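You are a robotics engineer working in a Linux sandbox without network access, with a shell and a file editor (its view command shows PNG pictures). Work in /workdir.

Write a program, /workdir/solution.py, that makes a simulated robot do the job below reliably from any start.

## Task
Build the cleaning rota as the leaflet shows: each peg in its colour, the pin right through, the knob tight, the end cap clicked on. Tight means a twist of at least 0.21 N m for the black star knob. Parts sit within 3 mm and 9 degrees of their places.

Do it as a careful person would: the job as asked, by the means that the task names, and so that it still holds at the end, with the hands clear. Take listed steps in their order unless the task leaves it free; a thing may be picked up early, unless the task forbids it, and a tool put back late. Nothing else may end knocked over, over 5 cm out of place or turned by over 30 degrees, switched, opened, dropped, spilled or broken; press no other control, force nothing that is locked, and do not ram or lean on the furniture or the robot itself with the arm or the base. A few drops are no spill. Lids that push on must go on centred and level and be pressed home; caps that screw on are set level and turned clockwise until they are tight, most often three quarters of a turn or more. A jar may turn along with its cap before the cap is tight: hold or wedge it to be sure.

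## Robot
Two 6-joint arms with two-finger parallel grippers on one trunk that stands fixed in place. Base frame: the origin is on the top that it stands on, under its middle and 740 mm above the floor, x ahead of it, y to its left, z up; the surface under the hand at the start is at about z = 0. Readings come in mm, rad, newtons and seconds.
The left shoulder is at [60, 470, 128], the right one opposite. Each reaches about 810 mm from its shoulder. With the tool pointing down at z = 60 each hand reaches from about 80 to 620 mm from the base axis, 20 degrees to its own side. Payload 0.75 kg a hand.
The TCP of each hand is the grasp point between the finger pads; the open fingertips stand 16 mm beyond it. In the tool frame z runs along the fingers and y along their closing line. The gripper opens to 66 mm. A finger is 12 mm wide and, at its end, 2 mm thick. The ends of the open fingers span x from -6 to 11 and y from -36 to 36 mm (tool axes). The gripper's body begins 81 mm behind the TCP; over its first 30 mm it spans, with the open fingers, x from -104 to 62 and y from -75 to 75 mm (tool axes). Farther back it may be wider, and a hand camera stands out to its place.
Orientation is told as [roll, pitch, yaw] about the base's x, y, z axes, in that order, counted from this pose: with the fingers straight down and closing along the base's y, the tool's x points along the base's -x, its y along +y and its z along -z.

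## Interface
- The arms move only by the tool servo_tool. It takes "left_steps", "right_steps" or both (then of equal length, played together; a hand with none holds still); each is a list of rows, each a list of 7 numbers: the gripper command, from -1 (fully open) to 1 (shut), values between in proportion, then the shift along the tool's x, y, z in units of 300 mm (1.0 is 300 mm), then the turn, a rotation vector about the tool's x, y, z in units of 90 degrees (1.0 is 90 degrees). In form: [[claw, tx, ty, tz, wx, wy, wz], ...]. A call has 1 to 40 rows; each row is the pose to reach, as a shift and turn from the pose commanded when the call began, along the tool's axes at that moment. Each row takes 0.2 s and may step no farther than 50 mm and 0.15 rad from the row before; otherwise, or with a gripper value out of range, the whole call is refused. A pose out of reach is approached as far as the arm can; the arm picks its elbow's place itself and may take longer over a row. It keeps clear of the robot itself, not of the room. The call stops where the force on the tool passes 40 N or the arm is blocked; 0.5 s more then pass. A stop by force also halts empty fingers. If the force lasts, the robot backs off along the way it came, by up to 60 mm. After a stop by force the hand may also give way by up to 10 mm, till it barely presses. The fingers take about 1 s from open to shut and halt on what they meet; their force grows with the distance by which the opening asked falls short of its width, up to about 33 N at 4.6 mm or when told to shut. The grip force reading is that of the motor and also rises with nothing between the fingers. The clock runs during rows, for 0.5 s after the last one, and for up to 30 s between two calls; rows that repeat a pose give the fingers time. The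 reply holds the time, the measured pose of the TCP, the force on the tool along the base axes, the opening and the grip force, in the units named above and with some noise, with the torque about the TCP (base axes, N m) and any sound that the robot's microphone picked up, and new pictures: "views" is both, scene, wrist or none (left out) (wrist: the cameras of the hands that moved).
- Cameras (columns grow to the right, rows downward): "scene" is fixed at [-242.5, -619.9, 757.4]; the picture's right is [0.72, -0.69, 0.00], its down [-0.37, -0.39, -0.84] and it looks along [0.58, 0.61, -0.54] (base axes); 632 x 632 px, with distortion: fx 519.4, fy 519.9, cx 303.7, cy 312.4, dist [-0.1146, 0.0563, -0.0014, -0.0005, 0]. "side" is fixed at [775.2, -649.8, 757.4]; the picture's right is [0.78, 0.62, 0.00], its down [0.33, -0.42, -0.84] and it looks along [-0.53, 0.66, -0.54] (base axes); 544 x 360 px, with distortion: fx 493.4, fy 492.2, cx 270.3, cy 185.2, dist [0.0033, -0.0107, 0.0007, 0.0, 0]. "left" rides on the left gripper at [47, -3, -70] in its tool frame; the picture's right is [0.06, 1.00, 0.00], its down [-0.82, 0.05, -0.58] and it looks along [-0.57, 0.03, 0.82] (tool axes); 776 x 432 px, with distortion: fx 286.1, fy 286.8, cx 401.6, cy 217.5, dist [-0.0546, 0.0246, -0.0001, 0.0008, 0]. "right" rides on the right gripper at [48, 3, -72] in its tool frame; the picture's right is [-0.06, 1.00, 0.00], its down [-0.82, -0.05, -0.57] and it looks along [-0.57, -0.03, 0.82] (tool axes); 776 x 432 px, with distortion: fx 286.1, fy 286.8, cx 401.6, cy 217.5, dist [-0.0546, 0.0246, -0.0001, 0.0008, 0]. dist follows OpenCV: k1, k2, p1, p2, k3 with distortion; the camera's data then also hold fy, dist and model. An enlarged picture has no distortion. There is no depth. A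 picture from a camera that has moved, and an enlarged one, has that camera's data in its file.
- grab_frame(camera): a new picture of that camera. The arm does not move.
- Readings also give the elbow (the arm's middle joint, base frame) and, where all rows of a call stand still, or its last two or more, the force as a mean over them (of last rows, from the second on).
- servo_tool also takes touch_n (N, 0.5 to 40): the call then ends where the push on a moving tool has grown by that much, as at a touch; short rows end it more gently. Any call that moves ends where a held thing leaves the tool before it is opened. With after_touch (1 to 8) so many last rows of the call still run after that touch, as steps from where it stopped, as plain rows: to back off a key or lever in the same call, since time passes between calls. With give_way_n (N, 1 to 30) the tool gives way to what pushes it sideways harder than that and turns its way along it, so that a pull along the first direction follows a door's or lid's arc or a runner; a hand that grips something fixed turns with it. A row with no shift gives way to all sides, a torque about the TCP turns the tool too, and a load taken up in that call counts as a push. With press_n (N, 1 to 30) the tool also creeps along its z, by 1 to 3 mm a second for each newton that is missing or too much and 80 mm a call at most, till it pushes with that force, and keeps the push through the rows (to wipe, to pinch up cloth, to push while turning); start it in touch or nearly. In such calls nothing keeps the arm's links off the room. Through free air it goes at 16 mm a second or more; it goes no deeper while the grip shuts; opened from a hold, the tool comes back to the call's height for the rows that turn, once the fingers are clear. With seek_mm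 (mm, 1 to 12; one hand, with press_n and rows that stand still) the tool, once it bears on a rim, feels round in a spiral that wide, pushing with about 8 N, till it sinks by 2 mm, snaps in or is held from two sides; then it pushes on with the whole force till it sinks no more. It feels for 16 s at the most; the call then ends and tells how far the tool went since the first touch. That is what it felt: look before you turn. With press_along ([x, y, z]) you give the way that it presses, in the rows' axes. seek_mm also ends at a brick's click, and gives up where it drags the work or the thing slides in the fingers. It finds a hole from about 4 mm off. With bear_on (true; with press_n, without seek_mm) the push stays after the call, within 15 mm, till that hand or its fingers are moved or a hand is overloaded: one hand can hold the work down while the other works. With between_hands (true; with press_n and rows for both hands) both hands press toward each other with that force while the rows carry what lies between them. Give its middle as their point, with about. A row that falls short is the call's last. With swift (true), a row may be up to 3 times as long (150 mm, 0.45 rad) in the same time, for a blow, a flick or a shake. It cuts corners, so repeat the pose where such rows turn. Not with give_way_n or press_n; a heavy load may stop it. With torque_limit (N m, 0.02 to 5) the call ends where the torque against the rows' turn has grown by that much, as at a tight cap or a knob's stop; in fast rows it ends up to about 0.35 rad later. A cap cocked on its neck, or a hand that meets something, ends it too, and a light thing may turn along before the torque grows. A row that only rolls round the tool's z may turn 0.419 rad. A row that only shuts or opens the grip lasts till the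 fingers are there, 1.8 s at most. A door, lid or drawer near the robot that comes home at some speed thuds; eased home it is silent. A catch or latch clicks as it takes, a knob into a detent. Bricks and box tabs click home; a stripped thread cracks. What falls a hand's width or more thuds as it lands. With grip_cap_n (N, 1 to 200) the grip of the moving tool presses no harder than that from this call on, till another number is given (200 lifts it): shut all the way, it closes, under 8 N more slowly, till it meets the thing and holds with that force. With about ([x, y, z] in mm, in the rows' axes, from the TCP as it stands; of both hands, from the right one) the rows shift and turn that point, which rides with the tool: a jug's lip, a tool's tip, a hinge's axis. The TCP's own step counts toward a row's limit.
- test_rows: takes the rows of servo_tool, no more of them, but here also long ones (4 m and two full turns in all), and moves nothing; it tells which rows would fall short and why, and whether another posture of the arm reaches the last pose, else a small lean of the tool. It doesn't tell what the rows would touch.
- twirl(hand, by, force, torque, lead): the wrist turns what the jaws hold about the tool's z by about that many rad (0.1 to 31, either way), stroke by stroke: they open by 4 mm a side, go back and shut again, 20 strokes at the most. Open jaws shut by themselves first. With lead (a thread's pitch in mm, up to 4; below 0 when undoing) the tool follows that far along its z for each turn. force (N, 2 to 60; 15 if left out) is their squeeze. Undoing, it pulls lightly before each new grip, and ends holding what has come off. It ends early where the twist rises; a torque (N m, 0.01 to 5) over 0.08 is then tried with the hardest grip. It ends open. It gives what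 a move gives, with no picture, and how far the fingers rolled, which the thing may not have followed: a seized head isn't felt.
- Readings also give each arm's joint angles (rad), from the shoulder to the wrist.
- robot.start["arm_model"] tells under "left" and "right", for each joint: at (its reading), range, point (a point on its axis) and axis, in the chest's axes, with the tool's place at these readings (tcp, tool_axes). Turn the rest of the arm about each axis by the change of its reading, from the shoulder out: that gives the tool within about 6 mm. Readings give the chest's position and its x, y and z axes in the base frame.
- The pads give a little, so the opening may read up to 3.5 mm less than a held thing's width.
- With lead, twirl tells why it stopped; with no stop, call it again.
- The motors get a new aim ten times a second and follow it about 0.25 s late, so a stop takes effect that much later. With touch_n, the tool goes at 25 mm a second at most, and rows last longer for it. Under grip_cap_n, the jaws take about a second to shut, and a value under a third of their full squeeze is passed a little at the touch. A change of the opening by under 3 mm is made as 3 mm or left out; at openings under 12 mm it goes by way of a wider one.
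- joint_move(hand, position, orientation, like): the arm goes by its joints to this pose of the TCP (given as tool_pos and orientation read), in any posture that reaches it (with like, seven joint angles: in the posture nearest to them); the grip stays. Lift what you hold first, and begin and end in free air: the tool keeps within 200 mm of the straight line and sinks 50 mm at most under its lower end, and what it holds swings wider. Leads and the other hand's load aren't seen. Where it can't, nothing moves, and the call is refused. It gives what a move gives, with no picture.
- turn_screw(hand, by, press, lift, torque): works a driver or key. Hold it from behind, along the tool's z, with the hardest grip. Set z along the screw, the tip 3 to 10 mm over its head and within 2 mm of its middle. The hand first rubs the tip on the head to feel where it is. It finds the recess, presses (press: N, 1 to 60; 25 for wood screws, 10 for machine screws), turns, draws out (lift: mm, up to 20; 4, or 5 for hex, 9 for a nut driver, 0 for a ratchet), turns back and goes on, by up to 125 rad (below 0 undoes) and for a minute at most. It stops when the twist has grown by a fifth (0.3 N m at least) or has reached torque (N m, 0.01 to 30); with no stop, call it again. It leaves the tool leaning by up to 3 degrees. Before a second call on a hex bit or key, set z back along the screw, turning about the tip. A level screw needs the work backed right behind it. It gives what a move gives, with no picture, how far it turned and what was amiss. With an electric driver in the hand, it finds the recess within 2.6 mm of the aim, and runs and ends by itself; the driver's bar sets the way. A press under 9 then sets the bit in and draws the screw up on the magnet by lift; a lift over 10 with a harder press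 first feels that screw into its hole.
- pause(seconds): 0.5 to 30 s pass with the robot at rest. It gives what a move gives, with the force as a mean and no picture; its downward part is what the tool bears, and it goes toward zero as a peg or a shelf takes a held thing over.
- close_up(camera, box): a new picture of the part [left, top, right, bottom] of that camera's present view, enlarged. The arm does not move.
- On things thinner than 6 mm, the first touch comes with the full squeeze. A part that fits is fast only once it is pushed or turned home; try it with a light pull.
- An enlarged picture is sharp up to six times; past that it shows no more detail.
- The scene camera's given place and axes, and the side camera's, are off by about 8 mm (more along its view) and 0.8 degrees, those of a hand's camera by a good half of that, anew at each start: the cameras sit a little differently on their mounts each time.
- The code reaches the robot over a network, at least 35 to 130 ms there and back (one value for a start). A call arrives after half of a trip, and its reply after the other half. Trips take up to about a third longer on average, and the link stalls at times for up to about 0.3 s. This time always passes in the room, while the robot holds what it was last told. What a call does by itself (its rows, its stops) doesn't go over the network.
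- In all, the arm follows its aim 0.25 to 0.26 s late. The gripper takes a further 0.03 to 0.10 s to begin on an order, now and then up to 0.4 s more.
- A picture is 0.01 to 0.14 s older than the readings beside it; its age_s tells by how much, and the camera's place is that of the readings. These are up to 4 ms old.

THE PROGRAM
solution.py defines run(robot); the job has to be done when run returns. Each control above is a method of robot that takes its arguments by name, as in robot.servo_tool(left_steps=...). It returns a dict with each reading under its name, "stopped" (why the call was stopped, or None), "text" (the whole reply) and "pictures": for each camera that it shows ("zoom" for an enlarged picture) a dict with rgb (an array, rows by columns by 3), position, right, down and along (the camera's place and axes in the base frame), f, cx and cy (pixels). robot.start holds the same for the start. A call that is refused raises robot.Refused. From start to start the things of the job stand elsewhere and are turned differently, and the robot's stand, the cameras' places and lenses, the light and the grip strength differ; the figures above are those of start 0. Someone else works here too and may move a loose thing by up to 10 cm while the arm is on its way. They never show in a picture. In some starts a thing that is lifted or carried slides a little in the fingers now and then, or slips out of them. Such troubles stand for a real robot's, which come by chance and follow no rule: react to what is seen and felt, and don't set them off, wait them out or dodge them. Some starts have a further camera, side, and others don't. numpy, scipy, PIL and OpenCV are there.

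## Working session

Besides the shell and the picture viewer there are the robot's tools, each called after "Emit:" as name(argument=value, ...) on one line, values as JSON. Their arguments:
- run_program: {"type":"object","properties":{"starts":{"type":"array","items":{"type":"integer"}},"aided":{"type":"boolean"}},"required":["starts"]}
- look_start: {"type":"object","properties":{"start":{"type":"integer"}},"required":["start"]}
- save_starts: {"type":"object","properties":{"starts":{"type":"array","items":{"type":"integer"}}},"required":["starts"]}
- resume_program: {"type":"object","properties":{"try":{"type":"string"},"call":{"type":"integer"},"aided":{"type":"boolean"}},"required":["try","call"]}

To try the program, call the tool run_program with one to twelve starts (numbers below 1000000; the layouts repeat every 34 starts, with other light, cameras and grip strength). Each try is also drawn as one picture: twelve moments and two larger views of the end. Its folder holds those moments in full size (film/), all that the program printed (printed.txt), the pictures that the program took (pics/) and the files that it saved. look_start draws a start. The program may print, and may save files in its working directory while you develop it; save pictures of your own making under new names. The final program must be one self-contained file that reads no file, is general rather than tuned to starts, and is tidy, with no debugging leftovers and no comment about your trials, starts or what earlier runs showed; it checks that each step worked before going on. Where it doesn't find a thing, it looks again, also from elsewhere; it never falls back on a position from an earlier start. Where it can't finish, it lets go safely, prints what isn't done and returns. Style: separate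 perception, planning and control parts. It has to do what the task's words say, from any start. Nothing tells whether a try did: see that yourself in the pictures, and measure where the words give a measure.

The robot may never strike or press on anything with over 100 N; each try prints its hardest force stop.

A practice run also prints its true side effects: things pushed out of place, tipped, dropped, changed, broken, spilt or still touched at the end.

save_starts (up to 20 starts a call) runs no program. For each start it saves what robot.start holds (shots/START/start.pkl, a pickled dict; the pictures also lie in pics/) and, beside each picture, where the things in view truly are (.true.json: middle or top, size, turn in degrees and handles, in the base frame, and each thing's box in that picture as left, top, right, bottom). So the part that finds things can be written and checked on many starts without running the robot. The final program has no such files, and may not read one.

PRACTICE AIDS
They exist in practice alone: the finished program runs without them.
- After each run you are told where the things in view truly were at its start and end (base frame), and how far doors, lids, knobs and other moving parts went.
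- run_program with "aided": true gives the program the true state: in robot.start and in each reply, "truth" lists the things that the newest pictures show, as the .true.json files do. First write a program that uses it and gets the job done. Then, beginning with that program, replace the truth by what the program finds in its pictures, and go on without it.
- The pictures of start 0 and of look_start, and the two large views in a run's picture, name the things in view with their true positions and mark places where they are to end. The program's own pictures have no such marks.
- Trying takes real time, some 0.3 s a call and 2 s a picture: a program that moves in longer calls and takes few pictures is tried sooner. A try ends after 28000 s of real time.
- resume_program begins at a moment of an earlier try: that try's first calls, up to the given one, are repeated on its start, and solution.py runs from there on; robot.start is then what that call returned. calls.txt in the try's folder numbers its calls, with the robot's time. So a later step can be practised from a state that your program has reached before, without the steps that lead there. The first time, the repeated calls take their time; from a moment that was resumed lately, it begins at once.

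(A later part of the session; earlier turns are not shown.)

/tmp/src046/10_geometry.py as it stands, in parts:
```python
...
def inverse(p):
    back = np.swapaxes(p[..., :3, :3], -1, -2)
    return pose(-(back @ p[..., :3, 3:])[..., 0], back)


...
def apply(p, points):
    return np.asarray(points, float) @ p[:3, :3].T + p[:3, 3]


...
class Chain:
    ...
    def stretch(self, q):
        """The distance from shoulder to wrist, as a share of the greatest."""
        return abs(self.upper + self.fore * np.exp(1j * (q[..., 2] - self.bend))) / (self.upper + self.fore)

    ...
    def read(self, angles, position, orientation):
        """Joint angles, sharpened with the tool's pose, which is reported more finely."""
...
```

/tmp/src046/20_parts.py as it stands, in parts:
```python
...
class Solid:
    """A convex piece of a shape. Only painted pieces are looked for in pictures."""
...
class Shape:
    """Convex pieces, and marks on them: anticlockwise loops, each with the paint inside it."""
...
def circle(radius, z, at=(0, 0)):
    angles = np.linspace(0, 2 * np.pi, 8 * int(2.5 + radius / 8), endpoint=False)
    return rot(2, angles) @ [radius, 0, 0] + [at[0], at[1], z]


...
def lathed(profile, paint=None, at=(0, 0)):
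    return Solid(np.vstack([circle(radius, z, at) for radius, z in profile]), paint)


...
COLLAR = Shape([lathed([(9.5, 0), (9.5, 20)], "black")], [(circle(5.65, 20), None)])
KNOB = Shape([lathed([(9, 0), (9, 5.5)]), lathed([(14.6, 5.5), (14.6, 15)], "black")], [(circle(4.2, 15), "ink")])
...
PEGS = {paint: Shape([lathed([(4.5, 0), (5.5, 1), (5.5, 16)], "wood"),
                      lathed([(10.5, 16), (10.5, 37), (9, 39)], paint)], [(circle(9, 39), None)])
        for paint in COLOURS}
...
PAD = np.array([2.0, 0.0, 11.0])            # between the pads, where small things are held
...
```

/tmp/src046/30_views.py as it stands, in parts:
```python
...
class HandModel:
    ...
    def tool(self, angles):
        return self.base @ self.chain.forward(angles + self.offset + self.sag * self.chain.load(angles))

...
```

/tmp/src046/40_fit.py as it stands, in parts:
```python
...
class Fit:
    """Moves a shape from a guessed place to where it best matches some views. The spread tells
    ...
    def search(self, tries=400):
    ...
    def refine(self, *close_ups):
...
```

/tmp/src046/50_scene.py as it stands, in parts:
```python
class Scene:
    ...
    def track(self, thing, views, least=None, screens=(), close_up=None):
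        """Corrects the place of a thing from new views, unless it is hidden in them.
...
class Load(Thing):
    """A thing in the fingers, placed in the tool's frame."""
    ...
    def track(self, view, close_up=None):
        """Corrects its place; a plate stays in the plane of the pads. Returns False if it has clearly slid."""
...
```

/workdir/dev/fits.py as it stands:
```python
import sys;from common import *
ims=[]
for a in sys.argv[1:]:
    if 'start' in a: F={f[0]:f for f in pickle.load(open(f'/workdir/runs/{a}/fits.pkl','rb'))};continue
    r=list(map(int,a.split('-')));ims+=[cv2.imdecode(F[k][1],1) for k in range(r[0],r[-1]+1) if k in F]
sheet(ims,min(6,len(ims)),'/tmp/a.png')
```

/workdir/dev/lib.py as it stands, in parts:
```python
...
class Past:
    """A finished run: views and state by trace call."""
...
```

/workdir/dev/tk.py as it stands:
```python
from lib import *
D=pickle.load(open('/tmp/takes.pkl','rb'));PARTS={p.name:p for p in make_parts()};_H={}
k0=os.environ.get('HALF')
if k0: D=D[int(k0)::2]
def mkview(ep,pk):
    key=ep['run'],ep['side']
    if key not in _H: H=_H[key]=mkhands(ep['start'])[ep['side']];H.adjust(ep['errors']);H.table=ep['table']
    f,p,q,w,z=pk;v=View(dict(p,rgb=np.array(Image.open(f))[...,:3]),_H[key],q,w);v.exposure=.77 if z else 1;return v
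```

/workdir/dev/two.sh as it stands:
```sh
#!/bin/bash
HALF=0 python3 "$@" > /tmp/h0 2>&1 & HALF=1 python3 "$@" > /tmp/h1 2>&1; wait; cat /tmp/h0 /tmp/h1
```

```bash
cd /workdir/dev; cat > t143.py <<'E'
from tk import *
VAR={'collar':[COLLAR,Shape(COLLAR.solids,COLLAR.marks+[(circle(9.5,20),None)]),
     Shape([lathed([(9.5,0),(9.5,20)])],[(circle(9.5,20),'black'),(circle(9.5,0),None),(circle(5.65,20),None)]),
     Shape(COLLAR.solids,COLLAR.marks+[(circle(9.5,20),None),(circle(9.5,0),None)])]}
R=[]
for ep in D:
    if ep['name'] not in VAR or len(ep['held'])<3: continue
    V=[(mkview(ep,h['view']),h['zoom'] and mkview(ep,h['zoom'])) for h in ep['held'][:3]];o=[];tv=mkview(ep,ep['view'])
    tr=ep['held'][2]['truth']
    for sh in VAR[ep['name']]:
        L=Load(sh,inverse(V[0][0].tool)@ep['held'][0]['guess']);p0=L.place;s=[L.track(*v) for v in V];w=V[2][0].tool@L.place
        f=Fit(sh,ep['guess'],[tv],[2,2,.2,0,0,0]).search().refine()
        o+=[np.degrees(np.arccos(min(abs(w[2,2]),1))),(L.place-p0)[0,3],3-sum(s),f.score]
    print(ep['run'][1:].replace('start',''),ep['call'],tr and tr['tilt'],*['| %4.1f %4.1f %d %.2f'%tuple(x) for x in np.reshape(o,(-1,4))])
E
time bash two.sh t143.py
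```

```text
37_14 545 0 |  0.3  0.0 0 0.67 |  0.2  0.0 0 0.71 |  0.2  0.0 0 0.79 |  0.2  0.0 0 0.73
37_15 505 3 |  0.7  1.3 0 0.74 |  0.7  1.3 0 0.76 |  2.9  0.7 0 0.73 |  3.0  0.9 0 0.74
37_6 644 3 |  1.9  0.4 0 0.79 |  1.8  0.5 1 0.82 |  3.5  0.2 0 0.77 |  1.0  1.1 1 0.79
37_9 553 1 |  0.6  0.1 1 0.74 |  0.1 -0.1 0 0.78 |  0.2 -0.0 0 0.78 |  0.2 -0.1 0 0.77
39_21 535 1 |  0.3  0.4 0 0.59 |  0.4  0.4 0 0.66 |  0.4  0.4 0 0.73 |  0.4  0.4 0 0.67
39_24 597 1 |  0.4  0.5 0 0.62 |  0.5  0.4 0 0.67 |  0.4  0.5 0 0.76 |  0.4  0.5 0 0.69
39_25 550 0 |  0.4  0.5 0 0.58 |  0.5  0.4 0 0.68 |  0.3  0.5 0 0.79 |  0.4  0.4 0 0.69
39_28 704 2 |  0.5  0.1 0 0.64 |  1.7  0.1 0 0.70 |  1.7  0.1 0 0.76 |  1.7  0.2 0 0.71
39_30 744 1 |  0.7  0.4 0 0.58 |  0.7  0.4 0 0.66 |  0.7  0.4 0 0.76 |  0.7  0.4 0 0.69
40_10 790 2 |  0.0  0.5 0 0.66 |  1.6  0.6 0 0.70 |  1.6  0.6 0 0.79 |  1.6  0.6 0 0.71
40_12 664 2 |  0.9 -3.3 1 0.66 |  5.3 -3.4 1 0.74 |  2.3 -0.0 0 0.73 |  2.3 -0.1 0 0.71
40_32 592 1 |  0.4  0.0 0 0.60 |  0.9  0.1 0 0.66 |  0.8  0.1 0 0.75 |  0.9  0.1 0 0.68
41_36 829 0 |  0.2  0.4 0 0.71 |  0.1  0.4 0 0.76 |  0.2  0.4 0 0.77 |  0.2  0.4 0 0.76
41_45 679 0 |  0.3  0.2 0 0.58 |  0.2  0.2 0 0.65 |  0.3  0.1 0 0.76 |  0.2  0.2 0 0.67
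41_50 934 0 |  0.2  0.4 0 0.61 |  0.1  0.4 0 0.67 |  0.2  0.3 0 0.75 |  0.2  0.3 0 0.67
41_60 682 1 |  0.7 -0.4 0 0.64 |  0.8 -0.4 0 0.68 |  0.8 -0.4 0 0.75 |  0.8 -0.4 0 0.68
41_65 683 0 |  0.5  0.3 0 0.82 |  0.6  0.3 0 0.85 |  0.5  0.3 0 0.81 |  0.6  0.3 0 0.85
46_113 790 0 |  0.4  0.0 0 0.71 |  0.4  0.0 0 0.75 |  0.4  0.0 0 0.79 |  0.4  0.0 0 0.76
46_133 1681 0 |  0.7  0.3 0 0.78 |  0.8  0.3 0 0.80 |  0.7  0.3 0 0.77 |  0.8  0.3 0 0.80
46_72 1232 11 |  0.2 -5.4 1 0.60 | 11.3 -0.3 0 0.68 | 11.3 -0.2 0 0.73 | 11.3 -0.3 0 0.68
46_86 728 0 |  0.4  0.1 0 0.61 |  0.5  0.1 0 0.68 |  0.5  0.1 0 0.76 |  0.4  0.1 0 0.70
46_95 701 1 |  0.1 -0.1 0 0.61 |  1.4  0.0 0 0.69 |  0.1 -0.1 0 0.76 |  1.4  0.0 0 0.69
38_20 556 4 |  1.0  2.1 0 0.78 |  1.0  1.9 0 0.80 |  4.5  0.9 0 0.79 |  1.6  2.1 1 0.79
38_22 630 0 |  0.4  0.4 0 0.85 |  0.5  0.4 0 0.87 |  0.4  0.4 0 0.84 |  0.5  0.4 0 0.87
38_29 614 3 |  1.0  1.5 0 0.57 |  0.7  1.5 0 0.61 |  2.8  0.9 0 0.61 |  0.7  1.5 0 0.60
39_23 568 3 | 13.0 -3.7 1 0.66 |  2.6  0.3 0 0.73 |  2.7  0.3 0 0.72 | 12.4 -4.0 1 0.70
39_26 665 1 |  0.6  0.1 0 0.65 |  0.7  0.1 0 0.69 |  0.6  0.1 0 0.74 |  0.7  0.1 0 0.70
40_11 778 1 |  0.5  0.3 0 0.70 |  0.6  0.3 0 0.72 |  0.5  0.4 0 0.78 |  0.5  0.3 0 0.73
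40_18 685 6 |  9.4 -1.0 0 0.69 |  6.6 -0.1 0 0.75 |  6.5 -0.0 0 0.71 |  6.6 -0.1 0 0.72
40_31 736 2 |  1.4 -0.2 0 0.81 |  1.7 -0.2 0 0.81 |  2.3  0.1 0 0.80 |  0.9 -0.8 0 0.81
40_33 650 1 |  0.3 -0.1 0 0.66 |  0.4 -0.1 0 0.73 |  0.3 -0.1 0 0.81 |  0.4 -0.1 0 0.74
41_47 708 0 |  0.3  0.2 0 0.69 |  0.4  0.2 0 0.73 |  0.3  0.2 0 0.76 |  0.3  0.2 0 0.74
41_53 742 1 |  0.7  1.1 0 0.55 |  0.6  1.0 0 0.64 |  0.7  0.9 0 0.67 |  0.5  0.9 0 0.63
46_104 680 0 |  0.1  0.2 0 0.65 |  0.0  0.1 0 0.71 |  0.1  0.2 0 0.76 |  0.1  0.2 0 0.72
46_72 1491 0 |  0.1  0.4 0 0.61 |  0.1  0.4 0 0.67 |  0.1  0.4 0 0.73 |  0.1  0.4 0 0.69
46_75 762 0 |  0.2 -0.1 0 0.63 |  0.2 -0.1 0 0.69 |  0.2 -0.0 0 0.76 |  0.2 -0.1 0 0.69
real	0m14.744s
user	0m23.486s
sys	0m0.452s
```

```bash
cd /workdir/dev; cat > t143.py <<'E'
from tk import *
B=PEGS['black'];bare=lambda sh:[Solid(s.corners) for s in sh.solids]
VAR={'knob':[KNOB,Shape(KNOB.solids,KNOB.marks+[(circle(14.6,15),None)]),Shape(bare(KNOB),KNOB.marks+[(circle(14.6,15),'black'),(circle(14.6,5.5),None)])],
 'black peg':[B,Shape(B.solids,B.marks+[(circle(10.5,16),None)]),Shape([B.solids[0],bare(B)[1]],B.marks+[(circle(10.5,16),None),(circle(10.5,37),'black')])]}
R=[]
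for ep in D:
    if ep['name']!=sys.argv[1] or len(ep['held'])<3: continue
    V=[(mkview(ep,h['view']),h['zoom'] and mkview(ep,h['zoom'])) for h in ep['held'][:3]];o=[]
    tr=ep['held'][2]['truth']
    for sh in VAR[ep['name']]:
        L=Load(sh,inverse(V[0][0].tool)@ep['held'][0]['guess']);p0=L.place;s=[L.track(*v) for v in V];w=V[2][0].tool@L.place
        o+=[np.degrees(np.arccos(min(abs(w[2,2]),1))),(L.place-p0)[0,3],3-sum(s)]
    print(ep['run'][1:].replace('start',''),ep['call'],tr and tr['tilt'],*['| %4.1f %4.1f %d'%tuple(x) for x in np.reshape(o,(-1,3))])
E
bash two.sh t143.py knob; echo; bash two.sh t143.py 'black peg'
```

```text
38_20 587 1 |  0.8  1.1 0 |  0.2  1.2 0 |  0.6  1.1 0
38_22 662 0 |  0.3  0.6 0 |  0.4  0.6 0 |  0.2  0.6 0
38_29 654 0 |  0.2  1.2 0 |  0.3  1.3 0 |  0.5  1.5 0
39_23 608 1 |  0.9  0.6 0 |  0.4  0.5 0 |  0.9  0.7 0
39_26 695 0 |  0.1  1.0 0 |  0.2  1.1 0 |  0.2  1.2 0
40_11 808 1 |  0.3  0.8 0 |  0.5  1.0 0 |  0.5  0.9 0
40_18 715 2 |  0.4 -1.1 0 |  3.3 -1.5 0 |  2.6  0.5 0
40_31 783 0 |  0.7  0.3 0 |  0.8  0.4 0 |  0.7  0.3 0
40_33 682 0 |  0.8 -0.5 0 |  0.3  0.1 0 |  1.1  0.2 0
41_47 739 1 |  1.7  0.7 0 |  0.3  1.4 0 |  0.1  1.1 0
41_53 776 1 |  0.2  0.9 0 |  0.2  0.9 0 |  0.2  0.9 0
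46_104 712 1 |  0.4  0.1 0 |  0.3  0.2 0 |  0.2  0.2 0
46_72 1521 1 |  0.6  0.6 0 |  0.7  0.6 0 |  0.4  0.8 0
46_75 793 0 |  0.2  0.8 0 |  0.2  1.0 0 |  0.2  0.8 0
37_14 576 1 |  0.4  0.8 0 |  0.3  0.8 0 |  0.6  0.9 0
37_15 536 2 |  0.8 -0.3 0 |  0.5 -0.2 0 |  0.5 -0.4 0
37_6 678 0 |  0.1  0.5 0 |  0.1  0.7 0 |  0.1  0.5 0
37_9 599 1 |  0.4  0.9 0 |  0.4  1.0 0 |  0.5  0.9 0
39_21 565 1 |  0.3 -0.9 0 |  0.5 -0.9 0 |  0.4 -0.9 0
39_24 628 1 |  0.3  0.4 0 |  0.1  0.3 0 |  0.4  0.5 0
39_25 581 1 |  0.6  1.0 0 |  0.4  1.2 0 |  0.5  1.4 0
39_28 734 1 |  0.5 -0.2 0 |  0.4 -0.3 0 |  0.6 -0.3 0
39_30 774 1 |  0.4  0.5 0 |  0.9  0.5 0 |  0.7  0.9 0
40_10 820 1 |  0.7  0.5 0 |  0.6  0.5 0 |  0.5  0.4 0
40_12 701 1 |  1.5  0.9 0 |  1.3  0.9 0 |  1.5  0.9 0
40_32 625 9 |  6.7 -0.5 0 |  7.3 -0.4 0 |  8.6  0.1 0
41_36 870 0 |  0.6  0.4 0 |  0.3  0.2 0 |  1.7 -0.1 0
41_45 711 1 |  0.6  0.2 0 |  0.4  0.3 0 |  0.5  0.3 0
41_50 968 3 |  2.0  0.2 0 |  1.9 -0.5 0 |  0.7  0.1 0
41_60 713 0 |  0.7 -0.1 0 |  1.4 -0.1 0 |  1.2 -0.1 0
41_65 730 0 |  0.5  0.6 0 |  1.1  0.7 0 |  0.5  0.6 0
46_113 820 0 |  0.2 -0.3 0 |  0.2 -0.3 0 |  0.1 -0.4 0
46_133 1716 1 |  0.2  1.1 0 |  0.1  1.1 0 |  0.2  1.1 0
46_86 758 1 |  0.9 -0.4 0 |  4.1 -1.7 0 |  1.5  0.4 0
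46_95 739 1 |  0.4  0.6 0 |  0.5  0.8 0 |  0.4  0.6 0

37_14 417 0 |  0.1 -0.0 0 |  0.1  0.1 0 |  0.1  0.1 0
37_15 375 0 |  0.2  0.2 0 |  0.2  0.2 0 |  0.2  0.2 0
37_9 411 1 |  0.4  0.3 0 |  0.3  0.4 0 |  0.3  0.4 0
38_16 532 1 |  0.5  0.5 0 |  0.5  0.6 0 |  0.5  0.6 0
38_19 631 0 |  0.4  0.1 0 |  0.4  0.1 0 |  0.4  0.1 0
38_22 479 0 |  0.3  0.6 0 |  0.3  0.6 0 |  0.3  0.6 0
38_29 466 0 |  0.3  0.4 0 |  0.2  0.4 0 |  0.2  0.4 0
39_21 372 0 |  0.0  0.0 0 |  0.1  0.1 0 |  0.1  0.1 0
39_24 361 0 |  0.2  0.2 0 |  0.2  0.3 0 |  0.2  0.3 0
39_26 454 0 |  0.3 -0.1 0 |  0.3 -0.1 0 |  0.3 -0.1 0
40_10 498 0 |  0.3 -0.2 0 |  0.4 -0.2 0 |  0.4 -0.2 0
40_31 545 0 |  0.3  0.1 0 |  0.3  0.2 0 |  0.3  0.1 0
40_32 419 1 |  0.8  0.3 0 |  0.8  0.4 0 |  0.8  0.4 0
40_33 434 0 |  0.4  0.7 0 |  0.4  0.8 0 |  0.4  0.8 0
41_45 506 0 |  0.1  0.1 0 |  0.1  0.2 0 |  0.1  0.2 0
41_50 699 0 |  0.1  1.0 0 |  0.1  1.1 0 |  0.1  1.1 0
41_53 543 1 |  0.5  0.2 0 |  0.5  0.2 0 |  0.5  0.2 0
46_104 489 1 |  0.8 -0.1 0 |  1.0  0.0 0 |  1.0  0.0 0
46_113 628 1 |  0.8 -0.1 0 |  0.8 -0.0 0 |  0.8 -0.0 0
46_133 1047 0 |  0.4  0.2 0 |  0.5  0.2 0 |  0.5  0.2 0
46_72 870 180 |  0.6 -0.8 0 |  0.2 -0.6 0 |  0.3 -0.6 0
46_75 566 0 |  0.3  0.1 0 |  0.3  0.1 0 |  0.3  0.1 0
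46_86 519 1 |  0.4 -0.1 0 |  0.4 -0.2 0 |  0.4 -0.2 0
37_6 489 1 |  0.9 -0.1 0 |  0.9 -0.1 0 |  0.9 -0.1 0
38_11 342 0 |  0.5 -0.1 0 |  0.4 -0.0 0 |  0.4 -0.0 0
38_11 582 1 |  0.7  0.4 0 |  0.6  0.5 0 |  0.6  0.5 0
38_20 365 0 |  0.4  0.8 0 |  0.4  0.3 0 |  0.4  0.3 0
39_23 394 0 |  0.4  0.1 0 |  0.2  0.2 0 |  0.3  0.2 0
39_25 366 0 |  0.1  0.0 0 |  0.1  0.0 0 |  0.1  0.0 0
39_28 471 0 |  0.3 -0.2 0 |  0.2 -0.2 0 |  0.3 -0.2 0
39_30 536 0 |  0.3 -0.3 0 |  0.4 -0.3 0 |  0.4 -0.3 0
40_11 617 0 |  0.4  0.3 0 |  0.4  0.4 0 |  0.4  0.4 0
40_12 478 0 |  0.5  0.4 0 |  0.5  0.4 0 |  0.5  0.4 0
40_18 453 0 |  0.3  0.5 0 |  0.3  0.5 0 |  0.3  0.5 0
40_31 1071 0 |  0.3  0.2 0 |  0.3  0.2 0 |  0.3  0.2 0
41_36 644 0 |  0.4  0.2 0 |  0.4  0.3 0 |  0.4  0.3 0
41_47 498 0 |  0.3  0.6 0 |  0.2  0.5 0 |  0.2  0.5 0
41_60 457 0 |  0.5 -0.1 0 |  0.4 -0.0 0 |  0.4 -0.0 0
41_60 924 0 |  0.3 -0.3 0 |  0.4 -0.3 0 |  0.3 -0.3 0
41_65 462 0 |  0.3  0.0 0 |  0.3 -0.0 0 |  0.3 -0.0 0
46_133 484 0 |  0.0 -0.0 0 |  0.0 -0.1 0 |  0.0 -0.1 0
46_72 1183 0 |  0.1  0.5 0 |  0.1  0.5 0 |  0.1  0.5 0
46_95 480 0 |  0.1  0.3 0 |  0.1  0.4 0 |  0.1  0.4 0
```

```bash
cd /workdir/dev; cat jm.py; for x in 72:249 72:666 113:161 113:230 133:1368 133:1437 95:129 75:133; do r=${x%:*}; n=${x#*:}; echo == $x; awk -v n=$n '$1>=n-14 && $1<=n' ../runs/046_start$r/trace.txt | grep -v "track [a-z]* peg  #.*v1\.[1-9]" | tail -5 | cut -c1-150; done
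```

```text
import sys,pickle,numpy as np,re
np.set_printoptions(precision=1,suppress=True,linewidth=200)
for a in sys.argv[1:]:
    run,rng,*names=a.split(':');L=pickle.load(open(f'/workdir/runs/{run}/log.pkl','rb'));lo,hi=map(int,rng.split('-'));print('==',a)
    T={}
    for l in open(f'/workdir/runs/{run}/trace.txt'):
        w=l.split()
        if len(w)>2 and w[1] in('down','more'):T[int(w[0])]=' '.join(w[2:])
    t0=0
    for n in range(lo,hi+1):
        name,kw,r,_=L[n]
        if 't' not in r: continue
        h='right' if 'right_steps' in kw or kw.get('hand')=='right' else 'left'
        tr=' '.join('%s %d %d %d y%d t%d'%(k[:3],*t['centre'],t['yaw'],t['tilt']) for k in names for t in r.get('truth',[]) if k in t['name'])
        print(n,name[0]+h[0],'%.1f'%(r['t']-t0) if t0 else '',*r[h+'_tool_pos'],('d %.1f %.1f %.1f'%tuple(np.subtract(r[h+'_tool_pos'],kw['position']))) if 'position' in kw else '','|',T.get(n,''),'|',tr);t0=r['t']
== 72:249
238   down 6.0 0.58 0.11 -0.78 3.4
241   track pin  #73 s0.71 v0.60 [-0.2 0.1 -0.4 -0.1 0.4 0.1]
244 WHITE PEG left 15.0 1.0  t302 cpu28
247   track white peg  #74 s0.76 v0.72 [0.2 0.7 0 0 0 0]
249 SETBACK white peg something is in the way of the fingers 
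== 72:666
662   hole black peg #207 s0.68 v7.00
662 found ora 0.80 yel 1.02 pur 1.06 bla 0.39 col 0.63 kno 0.73 cap 0.88 pla 0.90
662 ORANGE PEG left 15.0 1.3  t1189 cpu113
664   track orange peg  #208 s0.71 v0.60 [-0.2 0.6 0 0 0 0]
666 SETBACK orange peg something is in the way of the fingers 
== 113:161
153   down 0.3 -0.88 -0.13 -0.46 5.0
156   track pointer  #30 s0.87 v0.88 [0.0 0 1.0 4.0 -1.1 -1.2]
156 PIN left -70.0 2.3 relay t261 cpu27
159   track pin  #31 s0.53 v0.82 [0.2 0.3 -0.1 0 0 -6.0]
161 SETBACK pin something is in the way of the fingers 
== 113:230
223   track pointer  #35 s0.87 v2.45 [-0.2 0.3 0.7 2.8 0.4 -0.1]
223 found pin 0.45 red 0.99 ora 0.89 yel 0.82 gre 0.78 blu 1.05 pur 1.07 bla 0.86 whi 0.71 col 0.68 kno 0.78 cap 0.92 pla 0.97
223 PIN left -70.0 2.3 relay t411 cpu46
227   track pin  #36 s0.51 v0.83 [-0.1 -0.3 -0.1 0 0 -3.9]
230 SETBACK pin something is in the way of the fingers 
== 133:1368
1361   track disc  #543 s0.76 v0.40 [0.1 0.1 0.3 0 0 -0.1]
1361   track purple peg  #544 s0.67 v0.58 [0.4 0.1 0.3 -0.1 -0.3 0]
1361 YELLOW PEG left 105.0 1.2 relay t2294 cpu293
1364   track yellow peg  #545 s0.83 v0.80 [-0.2 -0.3 0.1 0 0 0]
1368 SETBACK yellow peg something is in the way of the fingers 
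== 133:1437
1428   hole yellow peg #558 s0.75 v7.00
1428 found ora 0.49 yel 0.76 col 0.67 kno 0.74 cap 0.90 pla 0.91
1430 YELLOW PEG right -70.0 6.4 relay t2376 cpu321
1433   track yellow peg  #559 s0.85 v0.84 [-0.6 -0.1 0 0 0 -0.3]
1437 SETBACK yellow peg something is in the way of the fingers 
== 95:129
120   track disc  #20 s0.79 v0.75 [-0.2 -0.1 -0.1 0 0 -1.0]
120 POINTER left 0.0 0.4  t218 cpu22
123   track pointer  #21 s0.89 v1.00 [-0.3 -0.2 -0.2 0 0 -0.1]
128   shut 0.0 [-0.8 -0.2 -0.4] [0.1 -0.1 -0.4]
129 SETBACK pointer the fingers missed it 
== 75:133
123   track disc  #20 s0.83 v0.66 [0.6 -0.8 0 0 0 0.1]
123 POINTER left 15.0 0.6  t232 cpu23
127   track pointer  #21 s0.91 v1.00 [1.0 0.2 0 0 0 0.1]
132   shut 0.0 [0.2 -0.6 -0.5] [-0.6 -0.3 -0.6]
133 SETBACK pointer the fingers missed it 
```

```bash
cd /workdir/dev; cat > t144.py <<'E'
from lib import *
for a in sys.argv[1:]:
    run,rng,nm=a.split(':');P=Past(run);lo,hi=map(int,rng.split('-'));print('==',a)
    for n in range(lo,hi+1):
        r=P.L[n][2]
        if 't' not in r: continue
        S=P.S[n];h=('left','right')[S['arm']];H=P.H[h];q=H.chain.read(r[h+'_joint angles'],r[h+'_tool_pos'],r[h+'_orientation']);T=H.tool(q)
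        p=[v for k,v in S['parts'].items() if k.startswith(nm)][0]['place']
        tr=[(t['centre'],t['yaw'],t['tilt']) for t in r.get('truth',[]) if nm in t['name'] and ('room' in t['name'] or nm in('pin','pointer'))]
        print(n,'pad',apply(T,PAD).round(1),'z',T[:3,2],'y',T[:3,1],'w',r[h+'_width'],'F',r[h+'_ft_force'],'part',None if p is None else p[:3,3].round(1),tr,'st%.2f'%H.chain.stretch(q))
E
python3 t144.py 046_start72:247-250:white 046_start72:664-667:orange 046_start113:159-162:pin 046_start113:227-231:pin 046_start133:1364-1369:yellow 046_start133:1433-1438:yellow 046_start95:123-130:pointer 046_start75:127-134:pointer
```

```text
== 046_start72:247-250:white
247 pad [ 243.5 -114.5   70.7] z [-0.06 -0.25 -0.97] y [-0.97  0.25  0.  ] w 30.7 F [-7.2, 18.5, -1.6] part [ 242.8 -110.7   -0.4] [([239.0, -113.0, 20.0], -7.0, 0)] st0.96
248 pad [ 242.3 -109.1   37.4] z [-0.07 -0.24 -0.97] y [-0.97  0.25  0.01] w 30.7 F [4.9, -12.4, 1.9] part [ 242.8 -110.7   -0.4] [([239.0, -113.0, 20.0], -7.0, 0)] st0.94
249 pad [ 244.5 -110.2   46.1] z [-0.07 -0.24 -0.97] y [-0.97  0.25  0.  ] w 30.7 F [-7.8, 17.1, -1.7] part [ 242.8 -110.7   -0.4] [([239.0, -113.0, 20.0], -7.0, 0)] st0.95
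250 pad [ 244.  -109.4   54.1] z [-0.07 -0.24 -0.97] y [-0.97  0.24  0.01] w 30.7 F [-4.0, 11.4, -3.6] part [ 242.8 -110.7   -0.4] [([239.0, -113.0, 20.0], -7.0, 0)] st0.95
== 046_start72:664-667:orange
664 pad [377.2 -70.2  77.7] z [ 0.21 -0.16 -0.97] y [-0.59 -0.81  0.  ] w 30.0 F [-10.4, 19.0, -3.2] part [376.4 -68.6   5.3] [([373.0, -72.0, 26.0], -87.0, 0)] st0.98
665 pad [375.7 -65.5  40.5] z [ 0.2  -0.13 -0.97] y [-0.59 -0.81 -0.01] w 30.0 F [7.7, -14.3, 2.5] part [376.4 -68.6   5.3] [([373.0, -72.0, 26.0], -87.0, 0)] st0.96
666 pad [378.3 -69.7  55.8] z [ 0.21 -0.14 -0.97] y [-0.59 -0.81 -0.01] w 30.0 F [-10.9, 21.0, -3.2] part [376.4 -68.6   5.3] [([373.0, -72.0, 26.0], -87.0, 0)] st0.97
667 pad [477.5 244.8 223. ] z [ 0.14  0.02 -0.99] y [ 0.94 -0.33  0.12] w 30.0 F [14.3, -8.7, 4.4] part [376.4 -68.6   5.3] [([373.0, -72.0, 26.0], -87.0, 0)] st0.89
== 046_start113:159-162:pin
159 pad [586.   92.8  58.7] z [ 0.43  0.07 -0.9 ] y [-0.88  0.26 -0.39] w 26.9 F [-6.2, 5.2, 1.7] part [610.6  51.2   3. ] [([595.0, 75.0, 7.0], -153.0, 84)] st0.99
160 pad [584.2  99.1  19.5] z [ 0.41  0.04 -0.91] y [-0.86  0.35 -0.37] w 26.9 F [-5.1, 4.9, 0.2] part [610.6  51.2   3. ] [([595.0, 75.0, 7.0], -153.0, 84)] st0.96
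161 pad [587.2  93.   29.8] z [ 0.41  0.04 -0.91] y [-0.86  0.35 -0.37] w 26.9 F [-18.9, 15.7, -1.1] part [610.6  51.2   3. ] [([595.0, 75.0, 7.0], -153.0, 84)] st0.98
162 pad [587.7  92.6  56.6] z [ 0.41  0.04 -0.91] y [-0.86  0.35 -0.37] w 26.9 F [-17.5, 14.1, -2.6] part [610.6  51.2   3. ] [([595.0, 75.0, 7.0], -153.0, 84)] st0.99
== 046_start113:227-231:pin
227 pad [585.4  97.3  50.6] z [ 0.41  0.07 -0.91] y [-0.88  0.29 -0.38] w 26.9 F [-9.9, 8.6, -0.8] part [610.5  51.2   3.6] [([595.0, 75.0, 7.0], -153.0, 84)] st0.98
228 pad [587.5  94.1  34.4] z [ 0.43  0.02 -0.9 ] y [-0.85  0.35 -0.4 ] w 26.9 F [4.8, -5.1, 3.1] part [610.5  51.2   3.6] [([595.0, 75.0, 7.0], -153.0, 84)] st0.97
229 pad [584.6  96.5  18.6] z [ 0.42  0.03 -0.91] y [-0.85  0.36 -0.38] w 26.9 F [10.4, -9.8, 1.9] part [610.5  51.2   3.6] [([595.0, 75.0, 7.0], -153.0, 84)] st0.96
230 pad [586.8  95.2  23.8] z [ 0.43  0.03 -0.9 ] y [-0.85  0.35 -0.39] w 26.9 F [-16.6, 16.2, -0.7] part [610.5  51.2   3.6] [([595.0, 75.0, 7.0], -153.0, 84)] st0.97
231 pad [588.5  93.9  62.1] z [ 0.43  0.03 -0.9 ] y [-0.85  0.36 -0.39] w 26.9 F [-18.2, 16.1, -2.3] part [610.5  51.2   3.6] [([595.0, 75.0, 7.0], -153.0, 84)] st0.98
== 046_start133:1364-1369:yellow
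1364 pad [407.8 -31.3  52.6] z [ 0.03 -0.29 -0.96] y [-0.93  0.34 -0.13] w 17.6 F [1.0, -0.1, 2.8] part [409.7 -25.5   9.9] [([407.0, -41.0, 11.0], 160.0, 90)] st0.94
1365 pad [406.5 -34.6  32.3] z [ 0.03 -0.28 -0.96] y [-0.93  0.34 -0.13] w 17.6 F [2.2, -1.2, 4.1] part [409.7 -25.5   9.9] [([407.0, -41.0, 11.0], 160.0, 90)] st0.94
1366 pad [407.  -32.8  22. ] z [ 0.03 -0.28 -0.96] y [-0.93  0.35 -0.13] w 17.6 F [1.1, -2.2, 3.7] part [409.7 -25.5   9.9] [([405.0, -41.0, 10.0], 160.0, 90)] st0.93
1367 pad [407.3 -34.   20.4] z [ 0.03 -0.29 -0.96] y [-0.93  0.35 -0.13] w 17.9 F [2.5, -2.8, 8.9] part [409.7 -25.5   9.9] [([406.0, -42.0, 10.0], 160.0, 90)] st0.93
1368 pad [406.9 -35.1  19.4] z [ 0.03 -0.3  -0.95] y [-0.92  0.35 -0.14] w 17.9 F [-1.0, 0.9, 15.6] part [409.7 -25.5   9.9] [([406.0, -43.0, 10.0], 161.0, 89)] st0.93
1369 pad [407.3 -33.7  47.3] z [ 0.01 -0.27 -0.96] y [-0.93  0.36 -0.11] w 17.6 F [-6.8, 8.6, -3.6] part [409.7 -25.5   9.9] [([407.0, -44.0, 11.0], 159.0, 90)] st0.95
== 046_start133:1433-1438:yellow
1433 pad [401.2 -54.   54.4] z [ 0.12  0.32 -0.94] y [ 0.93 -0.36  0.  ] w 30.0 F [1.3, 0.4, 4.2] part [410.2 -28.4   9.9] [([407.0, -44.0, 11.0], 159.0, 90)] st0.80
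1434 pad [401.2 -55.4  30. ] z [ 0.13  0.32 -0.94] y [ 0.93 -0.37  0.  ] w 30.0 F [0.0, 1.4, 4.7] part [410.2 -28.4   9.9] [([407.0, -44.0, 11.0], 159.0, 90)] st0.79
1435 pad [400.5 -54.6  22.3] z [ 0.13  0.32 -0.94] y [ 0.93 -0.37  0.  ] w 30.0 F [1.3, 0.3, 4.4] part [410.2 -28.4   9.9] [([407.0, -44.0, 11.0], 159.0, 90)] st0.79
1436 pad [401.3 -53.7  19.9] z [ 0.13  0.32 -0.94] y [ 0.93 -0.36  0.  ] w 30.0 F [-0.1, -2.7, 13.7] part [410.2 -28.4   9.9] [([407.0, -44.0, 11.0], 159.0, 90)] st0.79
1437 pad [401.4 -53.6  19.6] z [ 0.14  0.33 -0.93] y [ 0.93 -0.36  0.01] w 30.4 F [-5.0, -9.9, 23.9] part [410.2 -28.4   9.9] [([407.0, -44.0, 11.0], 159.0, 90)] st0.78
1438 pad [401.9 -54.6  39.1] z [ 0.11  0.29 -0.95] y [ 0.93 -0.37 -0.01] w 30.0 F [1.9, 2.1, -5.9] part [410.2 -28.4   9.9] [([407.0, -44.0, 11.0], 159.0, 90)] st0.81
== 046_start95:123-130:pointer
123 pad [508.  387.2  51. ] z [ 0.  0. -1.] y [-0.92  0.4   0.  ] w 31.4 F [-10.3, 2.0, -0.2] part [513.9 401.6  -0.5] [([504.0, 376.0, 4.0], -23.0, 0)] st0.79
124 pad [507.9 386.3  25.7] z [ 0.   -0.01 -1.  ] y [-0.92  0.39 -0.  ] w 31.4 F [2.9, -0.8, 3.6] part [513.9 401.6  -0.5] [([435.0, 358.0, 4.0], -23.0, 0)] st0.78
125 pad [507.1 386.5  17.9] z [ 0.   -0.01 -1.  ] y [-0.92  0.39 -0.01] w 31.4 F [2.6, 0.8, 4.3] part [513.9 401.6  -0.5] [([429.0, 356.0, 4.0], -23.0, 0)] st0.77
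126 pad [507.8 387.   10.7] z [ 0.   -0.01 -1.  ] y [-0.92  0.39 -0.01] w 31.4 F [1.6, 0.2, 4.3] part [513.9 401.6  -0.5] [([429.0, 356.0, 4.0], -23.0, 0)] st0.77
127 pad [507.6 387.    6.4] z [ 0.   -0.01 -1.  ] y [-0.92  0.39 -0.01] w 31.4 F [2.8, 0.2, 3.9] part [513.9 401.6  -0.5] [([429.0, 356.0, 4.0], -23.0, 0)] st0.77
128 pad [507.1 386.2   5.3] z [ 0.   -0.01 -1.  ] y [-0.92  0.39 -0.  ] w 0.0 F [-0.5, 0.3, 4.3] part [513.9 401.6  -0.5] [([429.0, 356.0, 4.0], -23.0, 0)] st0.77
129 pad [507.7 386.    4.6] z [ 0.01 -0.01 -1.  ] y [-0.92  0.39 -0.01] w 30.7 F [4.7, -1.4, 4.5] part [513.9 401.6  -0.5] [([429.0, 356.0, 4.0], -23.0, 0)] st0.77
130 pad [509.7 387.3  54.9] z [-0.03  0.   -1.  ] y [-0.92  0.38  0.03] w 31.0 F [0.2, 0.4, -7.1] part [513.9 401.6  -0.5] [([429.0, 356.0, 4.0], -23.0, 0)] st0.80
== 046_start75:127-134:pointer
127 pad [502.1 445.6  51.9] z [ 0.16 -0.21 -0.96] y [-0.78 -0.62 -0.  ] w 31.4 F [-10.0, -0.1, 0.1] part [493.2 457.7  -1.1] [([510.0, 434.0, 4.0], 38.0, 0)] st0.70
128 pad [502.7 444.7  26.1] z [ 0.16 -0.2  -0.97] y [-0.78 -0.62 -0.  ] w 31.4 F [2.7, -0.1, 4.7] part [493.2 457.7  -1.1] [([523.0, 379.0, 4.0], 36.0, 0)] st0.70
129 pad [503.5 444.7  18.1] z [ 0.16 -0.2  -0.97] y [-0.78 -0.62 -0.  ] w 31.4 F [3.7, -0.2, 4.6] part [493.2 457.7  -1.1] [([523.0, 379.0, 4.0], 36.0, 0)] st0.69
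130 pad [502.9 445.3  11.1] z [ 0.16 -0.2  -0.97] y [-0.79 -0.62 -0.  ] w 31.4 F [3.3, -1.0, 5.7] part [493.2 457.7  -1.1] [([523.0, 379.0, 4.0], 36.0, 0)] st0.69
131 pad [503.8 445.5   7.1] z [ 0.16 -0.2  -0.97] y [-0.78 -0.62 -0.  ] w 31.4 F [2.4, -0.2, 4.6] part [493.2 457.7  -1.1] [([523.0, 379.0, 4.0], 36.0, 0)] st0.69
132 pad [502.6 444.9   5.7] z [ 0.16 -0.2  -0.97] y [-0.78 -0.62  0.  ] w 0.0 F [-1.5, 1.6, 6.1] part [493.2 457.7  -1.1] [([523.0, 379.0, 4.0], 36.0, 0)] st0.69
133 pad [502.8 445.1   5.8] z [ 0.16 -0.2  -0.97] y [-0.78 -0.62  0.  ] w 31.1 F [-5.7, 0.0, -0.1] part [493.2 457.7  -1.1] [([523.0, 379.0, 4.0], 36.0, 0)] st0.69
134 pad [504.5 445.8  54.2] z [ 0.13 -0.2  -0.97] y [-0.78 -0.62  0.03] w 31.1 F [0.3, 0.7, -7.7] part [493.2 457.7  -1.1] [([523.0, 379.0, 4.0], 36.0, 0)] st0.72
```

```bash
cd /workdir/dev; python3 ev.py 046_start133 | cut -c1-1500; awk '$1>=560 && $1<=690' ../runs/046_start133/trace.txt | grep -v "v1\.[1-9]\|v[2-9]\." | cut -c1-150; cat t82.py
```

```text
== 046_start133
50 spacer L0 di po | 158 pin R-87> | 179 pin L53 wh wh gr gr re re bl bl bl ye or or
584 SETBACK orange peg it is not where it was 
645 orange L0
   684 [l z60 w30] disc(1) 1 0 0 -3 0; yellow(1) 38 -32 -9 -90 78; green(1) -15 -13 10 -95 90; black(1) 31 -9 6 155 88; white(1) 18 -7 7 92 88
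   685 [l z104 w30] yellow(1) 42 -64 -20 24 10; green(1) -18 -73 -41 41 -2
694 SETBACK orange peg it is not in its place, or has jolted others out of thei
753 white L105> | 772 white L53> wh | 831 green R-87> | 852 green L53> gr | 925 black L53>
927 SETBACK black peg it is not where it was 
986 black L-3>
   993 [l z58 w38] disc(1) -1 -1 0 6 0; red(1) -3 -7 16 -14 23; orange(1) 3 -5 8 -39 33; white(1) 21 9 9 -58 99
   994 [l z92 w38] disc(1) 1 1 0 -3 0; red(1) -13 -15 -9 40 67; orange(1) 7 -12 -8 46 -33; white(1) 37 31 -22 -30 -9
1005 black L-87> | 1025 black L53> bl
1092 SETBACK black peg it is not in its place, or has jolted others out of their
1153 white L-105> | 1172 white L53> wh | 1244 red L-87> | 1263 red L53> re pu | 1361 yellow L105>
1368 SETBACK yellow peg something is in the way of the fingers 
1430 yellow R-70>
1437 SETBACK yellow peg something is in the way of the fingers 
1496 orange L-87> | 1515 orange L53> or | 1588 yellow R-70> | 1609 yellow L53> ye | 1679 collar R28 | 1712 knob L28
   1770 [l z97 w26] disc(1) -3 3 0 0 0
   1782 [l z100 w45] board(1) -2 3 0 -1 0 T T T
1835 cap L0 snap | 1878 plate R0> | 1899 plate L0
1937 END cpu 386 mem 944
561 ORANGE PEG right 0.0 1.6 relay t728 cpu71
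563   track orange peg  #226 s0.74 v0.58 [0.5 -0.4 0 0 0 0]
568   shut 19.5 [-0.6 -0.1 -0.1] [0.6 0.2 0.2]
570   held #227 s0.73 v0.41 [0.2 0 -0.3 -0.1 -0.3 0] or #228 s0.74 v0.41 [0.3 0.1 -0.5 -0.2 -0.4 0]
572   held #229 s0.75 v0.41 [0.0 0 0.1 0.2 0 0] or #230 s0.75 v0.41 [0 0 0.1 0.2 0.1 0]
579   track orange peg  #231 s0.80 v0.72 [-0.1 0 0 0 0 0]
581 ORANGE PEG left 0.0 0.2  t821 cpu72
584   track orange peg  #232 s0.15 v0.72 [0.4 4.2 0 0 0 0]
584 SETBACK orange peg it is not where it was 
637 SURVEY 24
645   track spacer  #234 s0.00 v0.00 [0.0 0 0 0 0 0]
645 found ora 0.49 pur 0.80 col 0.66 kno 0.73 cap 0.90 pla 0.93
645 ORANGE PEG left 0.0 0.3  t999 cpu86
648   track orange peg  #245 s0.51 v0.72 [0.5 0.3 0 0 0 0]
653   shut 19.5 [0.3 -0.4 -0.3] [0.1 -0.1 -0.1]
655   held #246 s0.33 v0.42 [0.6 -0.2 0.3 0.2 0.5 0] or #247 s0.44 v0.37 [2.4 -0.4 -1.9 -0.2 -7.7 0]
657   held #248 s0.25 v0.43 [0 0 0.3 0.1 -0.2 0] SLID #249 s0.40 v0.38 [-0.1 -0.1 -0.2 0 -11.8 0]
660   held #250 s0.34 v0.38 [-0.1 0 -0.2 0.1 -0.5 0] or #251 s0.41 v0.37 [0.0 -0.2 -1.9 -0.2 -2.8 -0.1]
660   track board  #252 s0.82 v0.21 [0.0 0 0.6 0.1 -0.1 0]
660   track disc  #253 s0.67 v0.25 [0 0.1 -0.4 -0.1 -0.1 0]
661   down 28 0.37 -0.03 0.41 3.7
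662   down 25 -0.40 -0.03 -0.71 3.9
663   down 22 -0.63 -0.05 -0.50 3.6
665   held #254 s0.38 v0.38 [-0.1 -0.3 -0.1 -0.1 -0.3 0] or #255 s0.44 v0.50 [5.1 -0.1 0.2 0 17.5 0]
665   track board  #256 s0.81 v0.19 [-0.2 -0.3 0.2 0 0 0]
665   track disc  #257 s0.67 v0.24 [0.0 0 0 0 0 0]
665    zoom #258 s0.67 v0.35 [0.0 0 0 0 0 0]
666   down 19.7 0.16 -0.42 0.48 3.9
667   down 17.6 0.05 -0.44 -0.12 3.1
668   down 15.5 -0.30 0.05 -0.31 4.5
669   dip #259 s0.67 v0.23 0.22 [0.4 0.1 -0.1 0.2 0.2 0.1]
670   down 13.7 -0.23 0.35 -0.63 3.0
671   dip #260 s0.68 v0.23 0.25 [0.1 0.3 -0.1 0.1 0.3 0]
672   down 11.9 -0.05 0.18 -0.87 4.8
673   dip #261 s0.67 v0.23 0.13 [0.2 0.1 0 0.1 0.1 0]
674   down 10.2 -0.13 0.22 -0.85 4.5
675   dip #262 s0.67 v0.22 0.07 [0.2 0 -0.1 0.1 0.1 0]
676   down 8.4 0.08 -0.08 -0.27 3.6
677   dip #263 s0.66 v0.22 0.51 [0.2 -0.1 -0.1 0.1 0.5 0]
678   down 6.7 0.30 -0.39 -0.25 4.1
679   dip #264 s0.66 v0.22 0.30 [0.1 0.2 0.1 0.1 0.3 0.1]
680   down 4.9 0.49 -0.69 -0.05 2.7
681   dip #265 s0.67 v0.22 0.97 [0.2 0.1 -0.1 0.1 1.0 0.1]
682   down 3.2 -0.21 0.38 -0.66 4.1
683   dip #266 s0.68 v0.22 2.39 [0.1 -0.3 -0.2 0.4 2.4 -0.6]
686   track disc  #267 s0.57 v0.31 [0.7 0.2 -0.2 -0.1 0 -2.9]
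686   hole orange peg #268 s0.73 v1.00
from lib import *
# replays the survey that ends at a trace call; compares with the truth
for a in sys.argv[1:]:
    run,n=a.split(':');P=Past(run);n=int(n)
    sv=[(int(t[0]),int(t[2])) for t in P.T if t[1]=='SURVEY' and int(t[0])<=n][-1]
    V=[P.view(k) for k in [k for k in P.pics if k<=sv[0]][-sv[1]:]];I=[P.view(k) for k in P.pics if sv[0]<k<=n]
    sc=P.scene(sv[0]);t0=time.time();s0=P.scene([int(t[0]) for t in P.T if t[1]=='SPACER'][0]);sc.foreign=ndimage.binary_dilation(Votes.footprint([t.shape.corners for t in s0.clutter]),iterations=2)
    if I: sc.track(sc.board,I);print('astray',[p.name for p in sc.review(I)])
    votes=Votes(V);votes.views=V+I;sc.take_stock(votes);T={}
    for k in range(n+1):
        for t in P.L[k][2].get('truth',[]): T[t['name']]=t
    for p in sc.parts:
        if p.done or not p.handled: continue
        t=[t for k,t in T.items() if all(w in k for w in p.name.split())]
        print(' ',p.name,'built'*bool(p.built),None if p.place is None else '%.2f %s t%d'%(p.score,p.middle.round(),np.degrees(angle_of(p.place[2,2]))),'| true',t and (t[0]['centre'],t[0]['tilt']))
        if p.name[:2]=='bl': print('      ',' '.join('%.2f(%d,%d,%d t%d<%d)'%(f.score,*apply(f.place,p.shape.middle),np.degrees(angle_of(f.place[2,2])),np.degrees(angle_of(f.guess[2,2]))) for q,f in sc.fits if q is p))
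    print('%.0f s'%(time.time()-t0))
```

```bash
cd /workdir/dev; sed -i "s/if p.name\[:2\]=='bl'/if p.name[:3] in os.environ.get('SHOW','')/" t82.py; SHOW=ora python3 t82.py 046_start133:645 & SHOW=bla python3 t82.py 046_start72:662; wait; python3 fits.py 046_start133 231-232 245-246
```

```text
astray []
  black peg  0.39 [ -34. -143.   10.] t90 | true ([-51.0, -138.0, 11.0], 90)
       0.37(96,-33,10 t89<90) 0.32(109,-32,10 t90<90) 0.25(106,-34,19 t180<180) 0.20(269,153,57 t0<0) 0.39(-34,-143,10 t90<90) 0.19(728,-316,19 t0<0) 0.28(317,235,18 t85<89) 0.15(554,-425,19 t180<180)
12 s
astray []
  orange peg  0.49 [130.  11.   7.] t2 | true ([134.0, 13.0, 20.0], 180)
       0.47(130,11,18 t180<180) 0.28(134,2,10 t90<90) 0.24(324,82,47 t89<90) 0.49(130,11,7 t2<0) 0.30(136,17,11 t90<90) 0.29(313,-84,14 t39<0) 0.22(370,-84,24 t0<0) 0.20(312,-135,24 t0<0) 0.21(364,-140,24 t0<0) 0.20(311,-177,24 t0<0) 0.21(364,-179,24 t0<0) 0.30(305,-216,16 t29<0) 0.23(364,-219,24 t0<0)
12 s
```

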